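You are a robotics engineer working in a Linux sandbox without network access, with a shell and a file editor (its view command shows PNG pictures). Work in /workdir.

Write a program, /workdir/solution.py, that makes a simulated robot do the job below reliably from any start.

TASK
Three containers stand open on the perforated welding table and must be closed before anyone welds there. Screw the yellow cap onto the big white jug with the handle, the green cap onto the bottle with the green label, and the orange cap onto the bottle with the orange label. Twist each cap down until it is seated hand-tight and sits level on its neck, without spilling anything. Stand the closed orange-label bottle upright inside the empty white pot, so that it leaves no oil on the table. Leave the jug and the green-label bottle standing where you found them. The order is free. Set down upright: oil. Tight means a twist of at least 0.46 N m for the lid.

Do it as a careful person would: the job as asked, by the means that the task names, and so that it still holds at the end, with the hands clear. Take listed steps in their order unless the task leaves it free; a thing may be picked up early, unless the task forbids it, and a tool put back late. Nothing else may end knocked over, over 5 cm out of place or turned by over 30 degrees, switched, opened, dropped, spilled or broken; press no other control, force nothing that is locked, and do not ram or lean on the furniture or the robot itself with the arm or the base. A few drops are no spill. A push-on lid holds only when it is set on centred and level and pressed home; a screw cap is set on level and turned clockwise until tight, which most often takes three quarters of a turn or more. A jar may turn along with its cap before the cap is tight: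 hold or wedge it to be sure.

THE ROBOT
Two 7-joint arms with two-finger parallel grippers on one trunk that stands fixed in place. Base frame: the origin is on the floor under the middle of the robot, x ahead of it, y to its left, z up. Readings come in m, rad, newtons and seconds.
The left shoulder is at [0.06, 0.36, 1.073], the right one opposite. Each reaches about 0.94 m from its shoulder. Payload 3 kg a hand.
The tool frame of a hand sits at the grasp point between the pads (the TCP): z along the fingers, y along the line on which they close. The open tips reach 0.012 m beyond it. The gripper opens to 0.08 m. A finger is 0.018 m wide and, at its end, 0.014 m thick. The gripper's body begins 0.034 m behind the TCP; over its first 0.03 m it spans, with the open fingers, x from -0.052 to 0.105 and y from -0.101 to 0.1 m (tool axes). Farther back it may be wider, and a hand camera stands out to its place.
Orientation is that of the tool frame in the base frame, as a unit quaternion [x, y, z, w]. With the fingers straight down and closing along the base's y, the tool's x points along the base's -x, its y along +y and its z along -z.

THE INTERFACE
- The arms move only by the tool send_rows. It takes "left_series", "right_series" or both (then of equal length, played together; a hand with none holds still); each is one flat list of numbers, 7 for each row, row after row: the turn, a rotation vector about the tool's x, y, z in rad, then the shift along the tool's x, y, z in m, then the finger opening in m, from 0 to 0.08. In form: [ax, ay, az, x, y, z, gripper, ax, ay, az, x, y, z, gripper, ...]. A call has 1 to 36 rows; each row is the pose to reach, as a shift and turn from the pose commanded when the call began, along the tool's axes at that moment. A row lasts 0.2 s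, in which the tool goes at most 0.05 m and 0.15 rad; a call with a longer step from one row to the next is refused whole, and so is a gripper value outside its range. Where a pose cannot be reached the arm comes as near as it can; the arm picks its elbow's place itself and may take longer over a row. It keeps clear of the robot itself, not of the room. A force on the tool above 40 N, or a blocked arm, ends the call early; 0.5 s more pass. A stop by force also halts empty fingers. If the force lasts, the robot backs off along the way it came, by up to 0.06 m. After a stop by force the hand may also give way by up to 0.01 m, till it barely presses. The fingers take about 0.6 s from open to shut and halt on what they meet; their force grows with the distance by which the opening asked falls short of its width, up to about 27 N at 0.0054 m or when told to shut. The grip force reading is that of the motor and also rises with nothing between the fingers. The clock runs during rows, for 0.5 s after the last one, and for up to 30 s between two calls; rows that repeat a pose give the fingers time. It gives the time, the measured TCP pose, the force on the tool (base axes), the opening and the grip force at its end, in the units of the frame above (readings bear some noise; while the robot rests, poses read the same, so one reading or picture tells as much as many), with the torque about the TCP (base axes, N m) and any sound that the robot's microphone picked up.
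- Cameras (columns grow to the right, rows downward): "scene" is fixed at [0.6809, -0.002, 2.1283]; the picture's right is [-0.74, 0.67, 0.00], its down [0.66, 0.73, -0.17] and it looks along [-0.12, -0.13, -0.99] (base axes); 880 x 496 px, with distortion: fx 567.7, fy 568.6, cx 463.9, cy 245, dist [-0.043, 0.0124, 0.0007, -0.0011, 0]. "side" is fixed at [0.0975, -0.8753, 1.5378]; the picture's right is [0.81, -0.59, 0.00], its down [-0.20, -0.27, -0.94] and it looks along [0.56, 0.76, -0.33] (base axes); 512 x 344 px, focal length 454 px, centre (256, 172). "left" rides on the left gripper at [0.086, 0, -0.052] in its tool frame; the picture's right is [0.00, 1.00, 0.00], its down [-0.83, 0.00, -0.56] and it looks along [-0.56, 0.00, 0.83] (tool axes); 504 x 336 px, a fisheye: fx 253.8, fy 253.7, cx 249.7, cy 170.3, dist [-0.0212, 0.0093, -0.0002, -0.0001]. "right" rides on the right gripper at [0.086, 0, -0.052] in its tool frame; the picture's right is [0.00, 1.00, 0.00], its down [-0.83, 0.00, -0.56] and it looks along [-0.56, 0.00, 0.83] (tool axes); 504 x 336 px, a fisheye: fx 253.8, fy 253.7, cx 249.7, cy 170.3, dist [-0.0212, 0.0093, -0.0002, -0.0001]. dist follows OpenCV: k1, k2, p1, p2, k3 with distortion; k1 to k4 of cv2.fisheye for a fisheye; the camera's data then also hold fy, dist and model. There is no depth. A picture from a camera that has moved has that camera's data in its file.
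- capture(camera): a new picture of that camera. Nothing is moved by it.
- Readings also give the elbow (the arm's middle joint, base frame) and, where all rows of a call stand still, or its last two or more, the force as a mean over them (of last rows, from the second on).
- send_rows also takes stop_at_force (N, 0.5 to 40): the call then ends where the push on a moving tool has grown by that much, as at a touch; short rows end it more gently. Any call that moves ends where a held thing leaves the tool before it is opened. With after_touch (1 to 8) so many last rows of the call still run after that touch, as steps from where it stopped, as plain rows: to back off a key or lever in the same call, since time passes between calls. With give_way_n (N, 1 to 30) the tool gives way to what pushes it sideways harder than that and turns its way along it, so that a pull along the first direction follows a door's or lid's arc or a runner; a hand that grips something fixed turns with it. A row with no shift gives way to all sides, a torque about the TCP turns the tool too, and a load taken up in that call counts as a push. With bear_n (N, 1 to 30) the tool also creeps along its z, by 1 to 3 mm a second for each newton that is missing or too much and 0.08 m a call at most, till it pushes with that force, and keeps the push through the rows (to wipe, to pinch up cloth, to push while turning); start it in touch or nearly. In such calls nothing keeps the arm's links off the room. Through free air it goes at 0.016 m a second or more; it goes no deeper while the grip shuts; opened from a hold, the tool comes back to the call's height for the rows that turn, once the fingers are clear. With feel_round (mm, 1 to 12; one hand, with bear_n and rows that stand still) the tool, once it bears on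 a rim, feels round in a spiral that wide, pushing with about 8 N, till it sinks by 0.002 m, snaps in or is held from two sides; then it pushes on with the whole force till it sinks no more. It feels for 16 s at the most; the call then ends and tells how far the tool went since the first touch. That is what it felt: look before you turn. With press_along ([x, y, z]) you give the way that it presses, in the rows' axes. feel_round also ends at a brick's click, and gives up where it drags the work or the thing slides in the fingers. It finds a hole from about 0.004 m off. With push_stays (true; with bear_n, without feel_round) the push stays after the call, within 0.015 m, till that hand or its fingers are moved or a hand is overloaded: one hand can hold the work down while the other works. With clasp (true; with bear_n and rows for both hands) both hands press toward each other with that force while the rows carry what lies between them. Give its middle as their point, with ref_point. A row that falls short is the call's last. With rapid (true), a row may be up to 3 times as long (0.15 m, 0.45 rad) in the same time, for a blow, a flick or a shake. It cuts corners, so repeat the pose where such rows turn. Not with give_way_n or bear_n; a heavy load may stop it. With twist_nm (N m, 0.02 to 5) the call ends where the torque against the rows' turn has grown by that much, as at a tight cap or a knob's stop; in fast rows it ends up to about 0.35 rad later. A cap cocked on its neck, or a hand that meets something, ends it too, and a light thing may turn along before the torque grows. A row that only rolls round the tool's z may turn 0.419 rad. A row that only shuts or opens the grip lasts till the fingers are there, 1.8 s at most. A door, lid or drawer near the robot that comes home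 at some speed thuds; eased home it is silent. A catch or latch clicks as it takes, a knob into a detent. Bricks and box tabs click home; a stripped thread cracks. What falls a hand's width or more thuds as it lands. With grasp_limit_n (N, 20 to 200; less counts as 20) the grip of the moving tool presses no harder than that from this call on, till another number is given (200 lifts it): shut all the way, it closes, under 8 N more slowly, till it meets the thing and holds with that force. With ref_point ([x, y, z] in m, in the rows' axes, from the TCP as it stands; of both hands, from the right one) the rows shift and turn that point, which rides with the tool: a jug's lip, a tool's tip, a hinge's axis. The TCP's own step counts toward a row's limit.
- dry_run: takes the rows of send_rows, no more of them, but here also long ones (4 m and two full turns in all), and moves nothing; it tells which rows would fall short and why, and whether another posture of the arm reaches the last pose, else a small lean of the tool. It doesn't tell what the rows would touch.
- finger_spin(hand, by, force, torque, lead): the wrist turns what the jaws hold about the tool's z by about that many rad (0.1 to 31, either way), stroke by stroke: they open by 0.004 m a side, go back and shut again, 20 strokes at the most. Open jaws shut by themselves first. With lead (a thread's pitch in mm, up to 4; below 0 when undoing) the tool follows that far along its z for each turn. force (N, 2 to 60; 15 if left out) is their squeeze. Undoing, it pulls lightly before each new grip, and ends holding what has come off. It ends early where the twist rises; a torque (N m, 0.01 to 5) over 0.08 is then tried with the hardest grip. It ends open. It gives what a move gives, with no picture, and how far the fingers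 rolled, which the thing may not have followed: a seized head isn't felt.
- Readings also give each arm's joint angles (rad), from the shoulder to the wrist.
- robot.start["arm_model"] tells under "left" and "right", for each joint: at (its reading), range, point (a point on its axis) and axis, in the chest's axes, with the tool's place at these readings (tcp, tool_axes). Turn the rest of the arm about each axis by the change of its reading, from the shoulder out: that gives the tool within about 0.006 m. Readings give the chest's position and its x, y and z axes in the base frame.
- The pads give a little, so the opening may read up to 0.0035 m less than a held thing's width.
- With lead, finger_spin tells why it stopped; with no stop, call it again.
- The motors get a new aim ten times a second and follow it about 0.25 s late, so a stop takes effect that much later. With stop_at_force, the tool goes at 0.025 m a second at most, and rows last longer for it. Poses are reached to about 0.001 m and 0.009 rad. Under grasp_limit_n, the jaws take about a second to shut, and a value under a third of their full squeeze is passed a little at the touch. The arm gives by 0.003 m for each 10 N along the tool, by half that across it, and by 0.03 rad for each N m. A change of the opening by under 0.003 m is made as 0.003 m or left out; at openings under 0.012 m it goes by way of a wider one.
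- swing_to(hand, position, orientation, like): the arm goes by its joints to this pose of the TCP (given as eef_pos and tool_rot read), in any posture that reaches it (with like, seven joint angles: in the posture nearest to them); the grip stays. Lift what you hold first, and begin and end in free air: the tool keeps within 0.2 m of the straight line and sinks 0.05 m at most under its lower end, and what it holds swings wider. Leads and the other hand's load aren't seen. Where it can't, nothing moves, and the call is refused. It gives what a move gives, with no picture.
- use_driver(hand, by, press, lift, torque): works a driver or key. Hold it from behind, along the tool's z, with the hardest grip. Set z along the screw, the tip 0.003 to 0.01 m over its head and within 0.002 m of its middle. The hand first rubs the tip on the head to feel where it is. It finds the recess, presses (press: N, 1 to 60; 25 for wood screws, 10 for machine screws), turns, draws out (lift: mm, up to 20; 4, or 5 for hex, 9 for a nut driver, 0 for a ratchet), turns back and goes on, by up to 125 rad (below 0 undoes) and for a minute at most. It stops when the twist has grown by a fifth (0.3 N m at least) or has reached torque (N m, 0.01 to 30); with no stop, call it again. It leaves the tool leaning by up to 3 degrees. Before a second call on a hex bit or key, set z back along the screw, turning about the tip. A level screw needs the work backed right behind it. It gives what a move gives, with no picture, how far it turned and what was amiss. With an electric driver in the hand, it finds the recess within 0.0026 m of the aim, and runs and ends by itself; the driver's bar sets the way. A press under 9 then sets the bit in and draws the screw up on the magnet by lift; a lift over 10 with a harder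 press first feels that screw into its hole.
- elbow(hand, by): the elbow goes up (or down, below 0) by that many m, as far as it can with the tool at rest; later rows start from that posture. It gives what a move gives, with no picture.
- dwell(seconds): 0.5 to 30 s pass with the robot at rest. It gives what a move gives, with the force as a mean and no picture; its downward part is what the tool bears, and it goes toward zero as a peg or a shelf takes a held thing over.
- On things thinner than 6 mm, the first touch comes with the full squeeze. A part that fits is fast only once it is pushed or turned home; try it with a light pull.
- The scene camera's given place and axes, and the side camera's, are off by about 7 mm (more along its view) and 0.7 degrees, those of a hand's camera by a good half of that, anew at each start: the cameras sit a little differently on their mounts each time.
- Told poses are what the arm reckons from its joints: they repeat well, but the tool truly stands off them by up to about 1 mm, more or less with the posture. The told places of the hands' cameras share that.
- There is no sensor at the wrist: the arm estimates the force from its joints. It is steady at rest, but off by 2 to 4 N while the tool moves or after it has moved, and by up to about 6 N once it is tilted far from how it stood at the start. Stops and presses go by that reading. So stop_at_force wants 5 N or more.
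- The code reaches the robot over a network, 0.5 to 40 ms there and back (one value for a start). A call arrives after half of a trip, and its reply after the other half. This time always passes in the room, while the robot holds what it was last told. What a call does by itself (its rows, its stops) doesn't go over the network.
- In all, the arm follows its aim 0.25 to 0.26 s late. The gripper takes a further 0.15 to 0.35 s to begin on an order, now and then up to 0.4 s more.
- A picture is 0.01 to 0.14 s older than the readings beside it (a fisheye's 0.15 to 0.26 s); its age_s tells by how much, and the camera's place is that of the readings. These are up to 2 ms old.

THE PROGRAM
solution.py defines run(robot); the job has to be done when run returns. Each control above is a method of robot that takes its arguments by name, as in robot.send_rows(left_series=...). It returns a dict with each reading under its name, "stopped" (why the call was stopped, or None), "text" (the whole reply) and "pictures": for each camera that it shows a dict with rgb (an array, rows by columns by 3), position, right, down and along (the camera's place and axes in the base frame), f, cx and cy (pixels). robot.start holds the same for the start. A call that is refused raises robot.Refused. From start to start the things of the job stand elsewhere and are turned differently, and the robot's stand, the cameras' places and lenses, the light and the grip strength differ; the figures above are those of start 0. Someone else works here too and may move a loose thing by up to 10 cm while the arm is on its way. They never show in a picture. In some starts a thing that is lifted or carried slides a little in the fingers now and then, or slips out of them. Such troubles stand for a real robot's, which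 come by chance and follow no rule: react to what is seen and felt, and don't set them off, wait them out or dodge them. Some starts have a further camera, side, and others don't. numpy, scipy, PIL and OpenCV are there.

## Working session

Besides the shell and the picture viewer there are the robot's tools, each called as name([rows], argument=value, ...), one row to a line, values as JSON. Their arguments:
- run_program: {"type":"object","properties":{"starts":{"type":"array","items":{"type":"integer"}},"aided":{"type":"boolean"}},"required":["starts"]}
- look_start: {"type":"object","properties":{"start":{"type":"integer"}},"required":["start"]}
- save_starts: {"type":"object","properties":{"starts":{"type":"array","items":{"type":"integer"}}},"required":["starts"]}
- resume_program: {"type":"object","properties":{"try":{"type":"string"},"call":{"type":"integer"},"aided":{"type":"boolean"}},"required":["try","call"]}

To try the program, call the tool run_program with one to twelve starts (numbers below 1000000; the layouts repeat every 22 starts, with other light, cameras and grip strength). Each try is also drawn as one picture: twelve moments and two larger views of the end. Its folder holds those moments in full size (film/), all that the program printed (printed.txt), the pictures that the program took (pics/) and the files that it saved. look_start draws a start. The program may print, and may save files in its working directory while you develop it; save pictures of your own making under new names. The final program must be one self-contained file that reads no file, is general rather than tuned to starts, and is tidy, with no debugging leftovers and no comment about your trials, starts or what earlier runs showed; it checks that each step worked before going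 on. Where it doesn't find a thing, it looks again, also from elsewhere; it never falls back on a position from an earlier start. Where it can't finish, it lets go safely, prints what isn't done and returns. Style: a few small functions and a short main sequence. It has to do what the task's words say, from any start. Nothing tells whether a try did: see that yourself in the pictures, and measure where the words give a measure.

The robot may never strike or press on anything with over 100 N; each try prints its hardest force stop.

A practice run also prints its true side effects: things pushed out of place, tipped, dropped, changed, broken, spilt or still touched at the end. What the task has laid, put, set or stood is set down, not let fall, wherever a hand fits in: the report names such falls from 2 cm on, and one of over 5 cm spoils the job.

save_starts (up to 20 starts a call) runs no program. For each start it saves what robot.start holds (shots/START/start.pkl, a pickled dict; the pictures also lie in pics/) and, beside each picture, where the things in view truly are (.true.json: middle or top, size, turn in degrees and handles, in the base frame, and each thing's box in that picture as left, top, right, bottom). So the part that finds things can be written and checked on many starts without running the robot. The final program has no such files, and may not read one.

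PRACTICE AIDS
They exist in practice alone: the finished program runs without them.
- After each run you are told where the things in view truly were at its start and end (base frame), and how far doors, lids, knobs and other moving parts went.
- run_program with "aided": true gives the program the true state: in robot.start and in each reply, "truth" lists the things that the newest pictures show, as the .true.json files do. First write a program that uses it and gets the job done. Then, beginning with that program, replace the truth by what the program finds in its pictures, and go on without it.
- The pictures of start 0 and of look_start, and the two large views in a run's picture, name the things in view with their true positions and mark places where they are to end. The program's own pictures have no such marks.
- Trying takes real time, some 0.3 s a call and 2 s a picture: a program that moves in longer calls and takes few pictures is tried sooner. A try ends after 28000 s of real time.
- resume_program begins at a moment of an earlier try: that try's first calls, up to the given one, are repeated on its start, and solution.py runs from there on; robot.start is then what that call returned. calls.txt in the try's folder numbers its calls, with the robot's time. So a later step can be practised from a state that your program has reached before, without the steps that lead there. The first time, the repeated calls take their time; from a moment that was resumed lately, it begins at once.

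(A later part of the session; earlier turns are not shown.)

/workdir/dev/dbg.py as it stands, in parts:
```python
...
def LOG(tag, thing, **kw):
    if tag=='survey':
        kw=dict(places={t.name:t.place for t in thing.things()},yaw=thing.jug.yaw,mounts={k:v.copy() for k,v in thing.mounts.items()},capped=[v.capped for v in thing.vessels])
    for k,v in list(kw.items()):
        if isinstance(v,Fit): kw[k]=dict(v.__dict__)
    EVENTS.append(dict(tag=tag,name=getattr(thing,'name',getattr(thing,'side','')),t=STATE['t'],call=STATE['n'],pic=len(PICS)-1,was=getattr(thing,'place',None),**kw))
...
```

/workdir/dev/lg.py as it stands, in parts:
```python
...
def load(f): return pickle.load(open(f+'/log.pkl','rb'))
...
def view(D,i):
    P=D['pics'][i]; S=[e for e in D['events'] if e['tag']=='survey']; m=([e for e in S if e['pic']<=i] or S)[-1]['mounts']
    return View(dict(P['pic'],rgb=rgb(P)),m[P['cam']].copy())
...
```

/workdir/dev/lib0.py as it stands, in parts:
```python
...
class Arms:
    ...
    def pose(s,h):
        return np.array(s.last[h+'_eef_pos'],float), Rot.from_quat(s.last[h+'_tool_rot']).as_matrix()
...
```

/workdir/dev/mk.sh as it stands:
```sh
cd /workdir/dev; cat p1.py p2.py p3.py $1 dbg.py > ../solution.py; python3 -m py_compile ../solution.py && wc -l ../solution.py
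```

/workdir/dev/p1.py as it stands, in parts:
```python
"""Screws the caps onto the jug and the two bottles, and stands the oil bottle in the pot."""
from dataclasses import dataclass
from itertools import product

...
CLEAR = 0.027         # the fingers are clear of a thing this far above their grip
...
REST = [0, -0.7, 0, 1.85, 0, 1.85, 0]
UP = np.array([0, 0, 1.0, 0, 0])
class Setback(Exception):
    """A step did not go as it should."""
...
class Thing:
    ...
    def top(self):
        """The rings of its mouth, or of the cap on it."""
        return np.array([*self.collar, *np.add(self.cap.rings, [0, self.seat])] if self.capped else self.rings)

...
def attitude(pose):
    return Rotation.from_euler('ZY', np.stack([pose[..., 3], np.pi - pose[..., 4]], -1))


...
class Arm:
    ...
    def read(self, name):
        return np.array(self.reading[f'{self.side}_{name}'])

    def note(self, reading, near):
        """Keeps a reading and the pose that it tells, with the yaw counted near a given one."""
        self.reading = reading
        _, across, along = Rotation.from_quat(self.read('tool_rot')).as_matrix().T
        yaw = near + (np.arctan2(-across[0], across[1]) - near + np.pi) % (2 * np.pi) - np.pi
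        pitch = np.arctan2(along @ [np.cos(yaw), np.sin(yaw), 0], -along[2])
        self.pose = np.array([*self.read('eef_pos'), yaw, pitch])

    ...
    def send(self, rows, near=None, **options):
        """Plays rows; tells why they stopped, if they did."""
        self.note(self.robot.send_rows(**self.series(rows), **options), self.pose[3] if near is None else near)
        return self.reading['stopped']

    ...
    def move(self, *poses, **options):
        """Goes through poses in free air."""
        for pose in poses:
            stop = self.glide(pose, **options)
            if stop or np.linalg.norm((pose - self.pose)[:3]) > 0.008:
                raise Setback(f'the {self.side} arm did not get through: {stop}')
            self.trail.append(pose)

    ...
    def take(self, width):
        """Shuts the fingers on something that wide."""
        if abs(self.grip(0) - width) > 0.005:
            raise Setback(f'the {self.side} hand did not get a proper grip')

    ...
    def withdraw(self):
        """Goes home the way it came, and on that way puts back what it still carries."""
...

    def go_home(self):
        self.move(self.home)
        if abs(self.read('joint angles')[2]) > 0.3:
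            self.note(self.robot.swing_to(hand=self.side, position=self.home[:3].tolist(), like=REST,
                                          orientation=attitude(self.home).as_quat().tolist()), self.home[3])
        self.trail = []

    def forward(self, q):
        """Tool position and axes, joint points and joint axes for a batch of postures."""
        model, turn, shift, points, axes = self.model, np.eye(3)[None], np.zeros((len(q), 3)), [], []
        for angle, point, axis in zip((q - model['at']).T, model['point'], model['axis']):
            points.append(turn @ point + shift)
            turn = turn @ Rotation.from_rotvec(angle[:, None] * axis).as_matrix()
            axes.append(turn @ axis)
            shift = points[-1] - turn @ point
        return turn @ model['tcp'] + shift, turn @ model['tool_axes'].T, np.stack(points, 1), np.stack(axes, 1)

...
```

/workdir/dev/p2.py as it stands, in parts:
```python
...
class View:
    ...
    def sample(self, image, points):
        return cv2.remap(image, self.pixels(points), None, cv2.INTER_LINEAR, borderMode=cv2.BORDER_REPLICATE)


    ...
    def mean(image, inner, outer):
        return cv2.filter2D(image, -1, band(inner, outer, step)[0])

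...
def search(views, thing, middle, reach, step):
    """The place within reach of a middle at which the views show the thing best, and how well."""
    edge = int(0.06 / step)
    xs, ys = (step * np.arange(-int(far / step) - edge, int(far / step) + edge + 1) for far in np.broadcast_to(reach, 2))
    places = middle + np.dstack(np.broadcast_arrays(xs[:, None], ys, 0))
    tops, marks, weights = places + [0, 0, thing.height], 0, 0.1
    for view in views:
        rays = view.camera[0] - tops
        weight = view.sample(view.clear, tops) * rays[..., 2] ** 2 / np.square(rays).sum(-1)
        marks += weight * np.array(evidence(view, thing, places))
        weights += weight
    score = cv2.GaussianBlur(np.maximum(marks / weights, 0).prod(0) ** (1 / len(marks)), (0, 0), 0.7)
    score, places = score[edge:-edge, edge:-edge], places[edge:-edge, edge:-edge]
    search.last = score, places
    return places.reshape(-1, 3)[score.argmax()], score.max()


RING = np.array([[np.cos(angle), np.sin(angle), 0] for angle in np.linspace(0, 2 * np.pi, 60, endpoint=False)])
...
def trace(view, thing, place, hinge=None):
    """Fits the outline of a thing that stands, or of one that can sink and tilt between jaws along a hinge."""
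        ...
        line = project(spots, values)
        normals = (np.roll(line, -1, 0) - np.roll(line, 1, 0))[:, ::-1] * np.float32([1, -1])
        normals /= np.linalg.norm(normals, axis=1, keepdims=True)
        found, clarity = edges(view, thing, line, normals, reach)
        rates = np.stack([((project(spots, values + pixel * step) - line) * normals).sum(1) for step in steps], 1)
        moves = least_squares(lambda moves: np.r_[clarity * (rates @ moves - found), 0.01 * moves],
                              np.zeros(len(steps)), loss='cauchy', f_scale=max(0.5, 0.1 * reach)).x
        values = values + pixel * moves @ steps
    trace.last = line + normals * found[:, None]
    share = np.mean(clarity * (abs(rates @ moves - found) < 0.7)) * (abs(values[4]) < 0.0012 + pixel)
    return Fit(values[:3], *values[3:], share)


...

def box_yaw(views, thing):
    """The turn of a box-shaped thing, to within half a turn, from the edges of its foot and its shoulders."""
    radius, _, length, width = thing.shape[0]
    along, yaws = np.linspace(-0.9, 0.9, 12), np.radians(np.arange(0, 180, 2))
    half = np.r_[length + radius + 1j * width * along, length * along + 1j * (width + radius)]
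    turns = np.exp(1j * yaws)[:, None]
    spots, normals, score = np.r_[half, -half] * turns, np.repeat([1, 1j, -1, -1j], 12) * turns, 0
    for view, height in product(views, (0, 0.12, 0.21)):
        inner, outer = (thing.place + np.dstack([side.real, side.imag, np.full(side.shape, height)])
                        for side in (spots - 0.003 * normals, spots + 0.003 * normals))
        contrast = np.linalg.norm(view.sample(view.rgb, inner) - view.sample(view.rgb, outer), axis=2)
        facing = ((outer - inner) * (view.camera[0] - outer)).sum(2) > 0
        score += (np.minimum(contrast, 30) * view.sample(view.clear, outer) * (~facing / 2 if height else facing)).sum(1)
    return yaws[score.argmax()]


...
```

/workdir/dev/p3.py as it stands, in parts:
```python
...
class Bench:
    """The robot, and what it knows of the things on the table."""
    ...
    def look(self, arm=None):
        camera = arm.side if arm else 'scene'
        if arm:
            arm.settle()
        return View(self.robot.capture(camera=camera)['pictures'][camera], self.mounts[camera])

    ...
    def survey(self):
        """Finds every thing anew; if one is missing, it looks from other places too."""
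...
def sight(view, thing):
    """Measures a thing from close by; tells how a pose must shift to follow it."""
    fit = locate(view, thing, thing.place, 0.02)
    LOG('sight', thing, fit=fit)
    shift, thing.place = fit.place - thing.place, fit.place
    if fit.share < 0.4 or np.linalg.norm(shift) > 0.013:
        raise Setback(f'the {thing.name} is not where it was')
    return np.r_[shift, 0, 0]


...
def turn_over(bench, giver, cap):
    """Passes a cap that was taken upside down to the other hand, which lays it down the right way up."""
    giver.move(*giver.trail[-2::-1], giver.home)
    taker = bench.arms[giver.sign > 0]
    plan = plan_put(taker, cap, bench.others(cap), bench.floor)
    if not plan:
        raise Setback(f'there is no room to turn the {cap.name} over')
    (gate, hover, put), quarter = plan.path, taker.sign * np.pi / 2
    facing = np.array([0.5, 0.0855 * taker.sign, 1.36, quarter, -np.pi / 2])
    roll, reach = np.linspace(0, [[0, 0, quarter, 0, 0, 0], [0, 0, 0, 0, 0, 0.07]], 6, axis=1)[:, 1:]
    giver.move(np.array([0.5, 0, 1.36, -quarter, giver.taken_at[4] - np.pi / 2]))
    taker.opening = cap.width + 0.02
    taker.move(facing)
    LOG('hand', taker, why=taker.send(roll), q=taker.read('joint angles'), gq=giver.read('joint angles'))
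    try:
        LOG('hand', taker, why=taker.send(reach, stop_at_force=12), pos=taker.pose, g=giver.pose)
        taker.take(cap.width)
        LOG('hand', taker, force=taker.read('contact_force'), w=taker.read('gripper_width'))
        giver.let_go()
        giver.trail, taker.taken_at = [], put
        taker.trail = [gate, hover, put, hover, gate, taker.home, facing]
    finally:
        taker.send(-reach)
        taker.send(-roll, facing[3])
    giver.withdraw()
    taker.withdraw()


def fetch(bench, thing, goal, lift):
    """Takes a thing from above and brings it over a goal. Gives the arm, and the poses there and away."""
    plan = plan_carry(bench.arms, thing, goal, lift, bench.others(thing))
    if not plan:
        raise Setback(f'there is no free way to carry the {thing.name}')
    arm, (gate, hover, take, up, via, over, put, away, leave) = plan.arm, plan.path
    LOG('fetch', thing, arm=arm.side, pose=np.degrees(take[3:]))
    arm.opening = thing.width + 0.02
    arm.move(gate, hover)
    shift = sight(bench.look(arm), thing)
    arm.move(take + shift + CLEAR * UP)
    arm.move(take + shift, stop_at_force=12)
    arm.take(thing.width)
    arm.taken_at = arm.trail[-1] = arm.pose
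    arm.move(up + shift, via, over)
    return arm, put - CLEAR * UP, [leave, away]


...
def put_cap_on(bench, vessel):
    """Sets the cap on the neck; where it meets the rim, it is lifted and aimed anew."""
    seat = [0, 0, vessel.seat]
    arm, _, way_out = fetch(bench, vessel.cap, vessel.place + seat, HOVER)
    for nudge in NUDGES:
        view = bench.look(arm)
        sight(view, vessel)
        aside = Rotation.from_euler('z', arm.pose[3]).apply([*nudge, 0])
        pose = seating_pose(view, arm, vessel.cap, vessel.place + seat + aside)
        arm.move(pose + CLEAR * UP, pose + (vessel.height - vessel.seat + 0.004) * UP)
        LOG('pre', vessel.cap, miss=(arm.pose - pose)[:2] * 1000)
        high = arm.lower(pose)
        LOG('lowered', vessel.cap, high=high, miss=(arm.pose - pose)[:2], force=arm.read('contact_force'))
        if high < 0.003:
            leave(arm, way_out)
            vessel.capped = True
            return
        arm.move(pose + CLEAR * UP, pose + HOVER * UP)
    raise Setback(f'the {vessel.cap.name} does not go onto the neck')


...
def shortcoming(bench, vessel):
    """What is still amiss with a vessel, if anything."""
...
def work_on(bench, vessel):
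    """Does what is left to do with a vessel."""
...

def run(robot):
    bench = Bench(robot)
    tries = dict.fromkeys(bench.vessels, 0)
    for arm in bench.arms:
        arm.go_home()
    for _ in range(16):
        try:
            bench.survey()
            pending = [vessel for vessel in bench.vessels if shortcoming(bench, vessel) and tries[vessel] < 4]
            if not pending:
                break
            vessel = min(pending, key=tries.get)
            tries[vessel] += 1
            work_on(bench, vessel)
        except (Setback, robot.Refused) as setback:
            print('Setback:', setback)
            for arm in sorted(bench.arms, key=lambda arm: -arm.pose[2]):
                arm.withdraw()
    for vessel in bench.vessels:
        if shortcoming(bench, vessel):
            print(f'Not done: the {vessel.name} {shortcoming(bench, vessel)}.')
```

View /workdir/dev/m2.png

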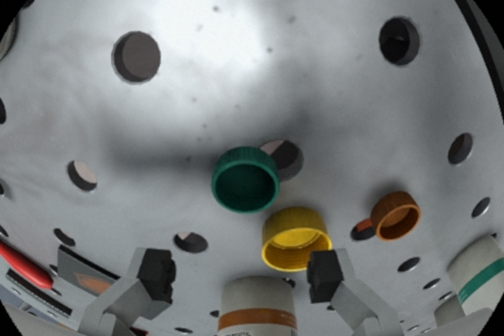

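```bash
cd /workdir/dev; python3 - <<'EOF'
s=open('p1.py').read()
s=s.replace("from dataclasses import dataclass\n","from contextlib import suppress\nfrom dataclasses import dataclass\n")
old=s[s.index("    def go_home"):s.index("    def forward")]
new='''    def go_home(self):
        self.move(self.home)
        self.trail = []
        if abs(self.read('joint angles')[2]) > 0.3:
            with suppress(self.robot.Refused):
                self.note(self.robot.swing_to(hand=self.side, position=self.home[:3].tolist(), like=REST,
                                              orientation=attitude(self.home).as_quat().tolist()), self.home[3])

'''
s=s.replace(old,new)
open('p1.py','w').write(s)

s=open('p2.py').read()
s=s.replace("    search.last = score, places\n","").replace("    trace.last = line + normals * found[:, None]\n","")
s=s.replace('''def box_yaw''','''def is_upturned(view, cap):
    """Whether a cap shows a bright rim round a dark inside, rather than an even top."""
    rim, inside = (view.sample(view.dark, cap.place + [0, 0, cap.height] + np.multiply.outer(cap.radius - insets, RING))
                   for insets in (np.array([0.0008, 0.0016, 0.0024]), np.array([0.005, 0.006])))
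    return np.median(inside.mean(0) - rim.min(0)) > 0.42


def box_yaw''')
open('p2.py','w').write(s)

s=open('p3.py').read()
s=s.replace("fit.share < 0.4 or","fit.share < 0.46 or")
s=s.replace("""    LOG('hand', taker, why=taker.send(roll), q=taker.read('joint angles'), gq=giver.read('joint angles'))
    try:
        LOG('hand', taker, why=taker.send(reach, stop_at_force=12), pos=taker.pose, g=giver.pose)
        taker.take(cap.width)
        LOG('hand', taker, force=taker.read('contact_force'), w=taker.read('gripper_width'))
""","""    taker.send(roll)
    try:
        taker.send(reach, stop_at_force=12)
        taker.take(cap.width)
""")
s=s.replace("""    shift = sight(bench.look(arm), thing)
    arm.move(take + shift + CLEAR * UP)""","""    view = bench.look(arm)
    shift = sight(view, thing)
    arm.move(take + shift + CLEAR * UP)""")
s=s.replace("""    arm.move(up + shift, via, over)
""","""    if not thing.cap and is_upturned(view, thing):
        turn_over(bench, arm, thing)
        raise Setback(f'the {thing.name} had to be turned over first')
    arm.move(up + shift, via, over)
""")
s=s.replace("        if high < 0.003:\n","        if abs(high) < 0.003:\n")
old=s[s.index("def run(robot)"):]
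new='''def retreat(bench):
    """Takes both hands back, the upper one first; tells whether they got home."""
    for arm in sorted(bench.arms, key=lambda arm: -arm.pose[2]):
        with suppress(Setback, bench.robot.Refused):
            arm.withdraw()
    return all(np.linalg.norm(arm.pose - arm.home) < 0.05 for arm in bench.arms)


def run(robot):
    bench = Bench(robot)
    tries = dict.fromkeys(bench.vessels, 0)
    for _ in range(16):
        if not retreat(bench):
            break
        try:
            bench.survey()
            pending = [vessel for vessel in bench.vessels if shortcoming(bench, vessel) and tries[vessel] < 5]
            if not pending:
                break
            vessel = min(pending, key=tries.get)
            tries[vessel] += 1
            work_on(bench, vessel)
        except (Setback, robot.Refused) as setback:
            print('Setback:', setback)
    retreat(bench)
    for vessel in bench.vessels:
        if shortcoming(bench, vessel):
            print(f'Not done: the {vessel.name} {shortcoming(bench, vessel)}.')
'''
s=s.replace(old,new)
open('p3.py','w').write(s)
EOF
python3 - <<'EOF'
import pickle,glob,numpy as np
L=[];Rr=[]
for f in glob.glob('/workdir/runs/02[0-9]*/log.pkl'):
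    s=pickle.load(open(f,'rb'))['start']; L.append(s['left_eef_pos']); Rr.append(s['right_eef_pos'])
print(np.min(L,0),np.max(L,0),np.min(Rr,0),np.max(Rr,0))
EOF
```

```text
[2.9450e-01 2.0000e-04 1.3687e+00] [0.5097 0.2031 1.4846] [ 0.2715 -0.3956  1.3687] [ 0.5108 -0.0831  1.4988]
```

```bash
cd /workdir/dev; sh mk.sh
```

```text
1009 ../solution.py
```

run_program(starts=[120,121,122,123,124,125,126,127,128,129,130,131], aided=true)

```text
start 120: the program ran to its end; ended at 751 s after 618 calls; force stops 0; side effects: none; picture: runs/030_start120/film.png
truly, at the start (base frame, m): grease remover jug middle [0.74, -0.508, 1.074], turned 105.0 degrees; coolant concentrate bottle middle [0.647, 0.233, 1.039], turned 167.0 degrees; gear oil bottle middle [0.811, 0.012, 1.029], turned -176.0 degrees; drip pot top [0.811, 0.217, 0.944], turned -89.0 degrees
truly, at the end (base frame, m): grease remover jug middle [0.735, -0.505, 1.074], turned 101.0 degrees; coolant concentrate bottle middle [0.648, 0.232, 1.039], turned 168.0 degrees; gear oil bottle middle [0.81, 0.217, 1.033], turned -174.0 degrees; lid middle [0.648, 0.232, 1.134], turned 8.0 degrees
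t 750.8 cpu 34

start 121: the program ran to its end; ended at 643 s after 573 calls; force stops 0; side effects: none; picture: runs/030_start121/film.png
truly, at the start (base frame, m): grease remover jug middle [0.608, -0.332, 1.074], turned 32.0 degrees; coolant concentrate bottle middle [0.498, 0.28, 1.039], turned -106.0 degrees; gear oil bottle middle [0.683, 0.061, 1.029], turned 78.0 degrees; drip pot top [0.657, 0.336, 0.944], turned -143.0 degrees
truly, at the end (base frame, m): grease remover jug middle [0.608, -0.333, 1.074], turned 31.0 degrees; coolant concentrate bottle middle [0.498, 0.28, 1.039], turned -106.0 degrees; gear oil bottle middle [0.657, 0.337, 1.033], turned 79.0 degrees; lid middle [0.498, 0.28, 1.134], turned 6.0 degrees; lid middle [0.608, -0.333, 1.201], turned 4.0 degrees; lid middle [0.657, 0.337, 1.118], turned 10.0 degrees
t 643.0 cpu 27

start 122: the program ran to its end; ended at 632 s after 538 calls; force stops 0; side effects: none; picture: runs/030_start122/film.png
truly, at the start (base frame, m): grease remover jug middle [0.656, -0.465, 1.074], turned -62.0 degrees; coolant concentrate bottle middle [0.796, 0.139, 1.039], turned -87.0 degrees; gear oil bottle middle [0.73, -0.094, 1.029], turned -62.0 degrees; drip pot top [0.603, 0.263, 0.944], turned -91.0 degrees
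truly, at the end (base frame, m): grease remover jug middle [0.654, -0.463, 1.074], turned -68.0 degrees; coolant concentrate bottle middle [0.799, 0.14, 1.039], turned -90.0 degrees; gear oil bottle middle [0.602, 0.263, 1.033], turned -63.0 degrees; lid middle [0.602, 0.263, 1.118], turned 7.0 degrees; lid middle [0.654, -0.463, 1.201], turned -18.0 degrees
t 631.5 cpu 25

start 123: the program ran to its end; ended at 629 s after 561 calls; force stops 0; side effects: none; picture: runs/030_start123/film.png
truly, at the start (base frame, m): grease remover jug middle [0.497, -0.372, 1.074], turned -118.0 degrees; coolant concentrate bottle middle [0.714, 0.276, 1.039], turned -84.0 degrees; gear oil bottle middle [0.607, 0.064, 1.029], turned 130.0 degrees; drip pot top [0.52, 0.442, 0.944], turned 67.0 degrees
truly, at the end (base frame, m): grease remover jug middle [0.496, -0.372, 1.074], turned -119.0 degrees; coolant concentrate bottle middle [0.715, 0.277, 1.039], turned -87.0 degrees; gear oil bottle middle [0.516, 0.442, 1.033], turned 130.0 degrees; drip pot top [0.52, 0.442, 0.944], turned 67.0 degrees; lid middle [0.496, -0.372, 1.201], turned 8.0 degrees; lid middle [0.516, 0.442, 1.118], turned 9.0 degrees; lid middle [0.715, 0.277, 1.134], turned 5.0 degrees
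truly, parts that move: gas flow knob turns from 0 (shut) to 160 (open) degrees: 80 at the start, 80 to 80 on the way, 80 at the end
t 629.5 cpu 28

start 124: the program ran to its end; ended at 568 s after 502 calls; force stops 0; side effects: none; picture: runs/030_start124/film.png
truly, at the start (base frame, m): grease remover jug middle [0.539, -0.535, 1.074], turned 12.0 degrees; coolant concentrate bottle middle [0.618, 0.085, 1.039], turned 128.0 degrees; gear oil bottle middle [0.56, -0.062, 1.029], turned -47.0 degrees; drip pot top [0.607, 0.365, 0.944], turned -57.0 degrees; lid middle [0.45, 0.0, 0.948], turned -90.0 degrees
truly, at the end (base frame, m): grease remover jug middle [0.541, -0.533, 1.074], turned 9.0 degrees; coolant concentrate bottle middle [0.62, 0.085, 1.039], turned 126.0 degrees; gear oil bottle middle [0.606, 0.366, 1.033], turned -45.0 degrees; drip pot top [0.607, 0.365, 0.944], turned -57.0 degrees; lid middle [0.541, -0.533, 1.201], turned 4.0 degrees; lid middle [0.606, 0.366, 1.118], turned 9.0 degrees; lid middle [0.62, 0.085, 1.134], turned 5.0 degrees
truly, parts that move: gas flow knob turns from 0 (shut) to 160 (open) degrees: 80 at the start, 80 to 80 on the way, 80 at the end
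t 568.4 cpu 25

start 125: the program ran to its end; ended at 1094 s after 826 calls; force stops 0; side effects: drip pot tipped; way oil tipped; drip pot was pushed out of place; way oil was dropped, not set down; picture: runs/030_start125/film.png
truly, at the start (base frame, m): grease remover jug middle [0.637, -0.579, 1.074], turned -32.0 degrees; coolant concentrate bottle middle [0.643, -0.028, 1.039], turned 167.0 degrees; gear oil bottle middle [0.776, -0.019, 1.029], turned 114.0 degrees; drip pot top [0.496, 0.152, 0.944], turned -96.0 degrees
truly, at the end (base frame, m): grease remover jug middle [0.637, -0.579, 1.074], turned -32.0 degrees; coolant concentrate bottle middle [0.643, -0.028, 1.039], turned 167.0 degrees; gear oil bottle middle [0.206, 0.121, 0.08], turned 124.0 degrees; lid middle [0.637, -0.579, 1.201], turned 3.0 degrees
Setback: the left arm did not get through: None
Setback: the left arm did not get through: None
Setback: the left arm did not get through: None
Setback: the left arm did not get through: None
Setback: the left arm did not get through: None
Setback: the left arm did not get through: None
Setback: the left arm did not get through: None
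Setback: the left arm did not get through: None
Setback: the left arm did not get through: None
Setback: the left arm did not get through: None
Setback: the left arm did not get through: None
Setback: the left arm did not get through: None
Setback: the left arm did not get through: None
Setback: the left arm did not get through: None
Not done: the orange-label bottle is not tightly closed.
Not done: the green-label bottle is not tightly closed.
t 1094.3 cpu 91

start 126: the program ran to its end; ended at 608 s after 530 calls; force stops 0; side effects: none; picture: runs/030_start126/film.png
truly, at the start (base frame, m): grease remover jug middle [0.576, -0.253, 1.074], turned 8.0 degrees; coolant concentrate bottle middle [0.385, 0.166, 1.039], turned 168.0 degrees; gear oil bottle middle [0.677, -0.095, 1.029], turned -25.0 degrees; drip pot top [0.562, 0.184, 0.944], turned -72.0 degrees; drip pot middle [0.562, 0.184, 0.975], turned -72.0 degrees; lid middle [0.45, 0.0, 0.948], turned -90.0 degrees
truly, at the end (base frame, m): grease remover jug middle [0.574, -0.255, 1.074], turned 4.0 degrees; coolant concentrate bottle middle [0.384, 0.167, 1.039], turned 168.0 degrees; gear oil bottle middle [0.563, 0.184, 1.033], turned -28.0 degrees; lid middle [0.574, -0.255, 1.201], turned 4.0 degrees; lid middle [0.384, 0.167, 1.134], turned 8.0 degrees; lid middle [0.563, 0.184, 1.118], turned 9.0 degrees
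t 607.9 cpu 26

start 127: the program ran to its end; ended at 594 s after 505 calls; force stops 0; side effects: none; picture: runs/030_start127/film.png
truly, at the start (base frame, m): grease remover jug middle [0.628, -0.455, 1.074], turned 92.0 degrees; coolant concentrate bottle middle [0.646, 0.143, 1.039], turned 148.0 degrees; gear oil bottle middle [0.651, -0.113, 1.029], turned 46.0 degrees; drip pot top [0.536, 0.322, 0.944], turned 138.0 degrees; lid middle [0.5, 0.05, 0.948], turned -90.0 degrees
truly, at the end (base frame, m): grease remover jug middle [0.624, -0.454, 1.074], turned 84.0 degrees; coolant concentrate bottle middle [0.646, 0.143, 1.039], turned 149.0 degrees; gear oil bottle middle [0.54, 0.322, 1.033], turned 43.0 degrees; lid middle [0.54, 0.322, 1.118], turned 8.0 degrees; lid middle [0.624, -0.454, 1.2], turned -8.0 degrees; lid middle [0.646, 0.143, 1.134], turned 9.0 degrees
truly, parts that move: gas flow knob turns from 0 (shut) to 160 (open) degrees: 80 at the start, 80 to 80 on the way, 80 at the end
t 594.3 cpu 24

start 128: the program ran to its end; ended at 580 s after 492 calls; force stops 0; side effects: none; picture: runs/030_start128/film.png
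truly, at the start (base frame, m): grease remover jug middle [0.675, -0.408, 1.074], turned 76.0 degrees; coolant concentrate bottle middle [0.687, 0.082, 1.039], turned -84.0 degrees; gear oil bottle middle [0.671, -0.08, 1.029], turned -10.0 degrees; drip pot top [0.564, 0.384, 0.944], turned 96.0 degrees
truly, at the end (base frame, m): grease remover jug middle [0.677, -0.405, 1.074], turned 74.0 degrees; coolant concentrate bottle middle [0.687, 0.079, 1.039], turned -87.0 degrees; gear oil bottle middle [0.564, 0.383, 1.033], turned -12.0 degrees; drip pot top [0.564, 0.384, 0.944], turned 97.0 degrees; lid middle [0.564, 0.383, 1.118], turned 9.0 degrees; lid middle [0.677, -0.405, 1.201], turned 8.0 degrees
truly, parts that move: gas flow knob turns from 0 (shut) to 160 (open) degrees: 80 at the start, 80 to 80 on the way, 80 at the end
t 580.1 cpu 25

start 129: the program ran to its end; ended at 605 s after 518 calls; force stops 0; side effects: none; picture: runs/030_start129/film.png
truly, at the start (base frame, m): grease remover jug middle [0.59, -0.461, 1.074], turned 109.0 degrees; coolant concentrate bottle middle [0.615, 0.022, 1.039], turned -122.0 degrees; gear oil bottle middle [0.682, -0.114, 1.029], turned -146.0 degrees; drip pot top [0.508, 0.304, 0.944], turned 79.0 degrees
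truly, at the end (base frame, m): grease remover jug middle [0.59, -0.461, 1.074], turned 108.0 degrees; coolant concentrate bottle middle [0.615, 0.021, 1.039], turned -122.0 degrees; gear oil bottle middle [0.509, 0.306, 1.033], turned -148.0 degrees; lid middle [0.509, 0.306, 1.118], turned 0.0 degrees; lid middle [0.59, -0.461, 1.201], turned -1.0 degrees
truly, parts that move: gas flow knob turns from 0 (shut) to 160 (open) degrees: 80 at the start, 80 to 80 on the way, 80 at the end; argon cylinder valve turns from 0 (shut) to 180 (open) degrees: 0 at the start, 0 to 0 on the way, 0 at the end
t 605.4 cpu 25

start 130: the program ran to its end; ended at 571 s after 498 calls; force stops 0; side effects: none; picture: runs/030_start130/film.png
truly, at the start (base frame, m): grease remover jug middle [0.547, -0.377, 1.074], turned 134.0 degrees; coolant concentrate bottle middle [0.43, 0.195, 1.039], turned 103.0 degrees; gear oil bottle middle [0.619, -0.008, 1.029], turned -137.0 degrees; drip pot top [0.49, 0.381, 0.944], turned -124.0 degrees
truly, at the end (base frame, m): grease remover jug middle [0.545, -0.377, 1.074], turned 132.0 degrees; coolant concentrate bottle middle [0.43, 0.195, 1.039], turned 103.0 degrees; gear oil bottle middle [0.491, 0.382, 1.033], turned -137.0 degrees; lid middle [0.545, -0.377, 1.201], turned 1.0 degrees; lid middle [0.43, 0.195, 1.134], turned 8.0 degrees; lid middle [0.491, 0.382, 1.118], turned 11.0 degrees
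truly, parts that move: gas flow knob turns from 0 (shut) to 160 (open) degrees: 80 at the start, 80 to 80 on the way, 80 at the end
t 570.8 cpu 24

start 131: the program ran to its end; ended at 607 s after 522 calls; force stops 0; side effects: none; picture: runs/030_start131/film.png
truly, at the start (base frame, m): grease remover jug middle [0.595, -0.426, 1.074], turned 157.0 degrees; coolant concentrate bottle middle [0.65, 0.039, 1.039], turned -70.0 degrees; gear oil bottle middle [0.685, -0.091, 1.029], turned -157.0 degrees; drip pot top [0.745, 0.269, 0.944], turned 101.0 degrees
truly, at the end (base frame, m): grease remover jug middle [0.594, -0.425, 1.074], turned 155.0 degrees; coolant concentrate bottle middle [0.649, 0.039, 1.039], turned -69.0 degrees; gear oil bottle middle [0.746, 0.27, 1.033], turned -158.0 degrees; drip pot top [0.745, 0.269, 0.944], turned 101.0 degrees; lid middle [0.594, -0.425, 1.201], turned 4.0 degrees
t 607.2 cpu 24
```

```bash
cd /workdir; ls; ls runs | tail -30; wc -l dev/*.py
```

```text
__pycache__
dev
pics
runs
shots
solution.py
start0
028_start66
028_start68
028_start69
028_start70
028_start73
028_start74
028_start76
028_start77
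029_start101
029_start104
029_start105
029_start107
029_start108
029_start91
029_start92
029_start95
029_start96
029_start99
030_start120
030_start121
030_start122
030_start123
030_start124
030_start125
030_start126
030_start127
030_start128
030_start129
030_start130
030_start131
    60 dev/c1.py
    32 dev/cam.py
    21 dev/data.py
    34 dev/dbg.py
    16 dev/e1.py
    23 dev/e10.py
    32 dev/e11.py
    32 dev/e12.py
    16 dev/e13.py
    15 dev/e14.py
   107 dev/e15.py
    28 dev/e2.py
    50 dev/e20.py
    35 dev/e21.py
    20 dev/e3.py
    25 dev/e4.py
    23 dev/e5.py
    22 dev/e6.py
    41 dev/e7.py
    25 dev/e8.py
    30 dev/e9.py
     5 dev/fix.py
    14 dev/kin.py
    21 dev/kin2.py
    15 dev/lg.py
    45 dev/lib0.py
    14 dev/mont.py
    11 dev/off.py
   380 dev/p1.py
   317 dev/p1_old.py
   239 dev/p2.py
   152 dev/p2_old.py
   356 dev/p3.py
   173 dev/p3a.py
    20 dev/rep.py
    13 dev/spy.py
    17 dev/t1.py
    34 dev/t10.py
    20 dev/t11.py
    33 dev/t12.py
    11 dev/t13.py
    17 dev/t14.py
    24 dev/t15.py
    18 dev/t16.py
    50 dev/t17.py
    25 dev/t18.py
    25 dev/t2.py
    17 dev/t20.py
    19 dev/t21.py
    10 dev/t22.py
    13 dev/t23.py
    14 dev/t24.py
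    19 dev/t25.py
    13 dev/t3.py
    15 dev/t4.py
    14 dev/t5.py
    26 dev/t6.py
    17 dev/t7.py
    17 dev/t8.py
    17 dev/t9.py
     9 dev/tab.py
    31 dev/tp.py
    10 dev/v1.py
     8 dev/v2.py
    14 dev/v3.py
    13 dev/v4.py
    14 dev/v5.py
     5 dev/v6.py
     9 dev/v7.py
    12 dev/v8.py
  3072 total
```

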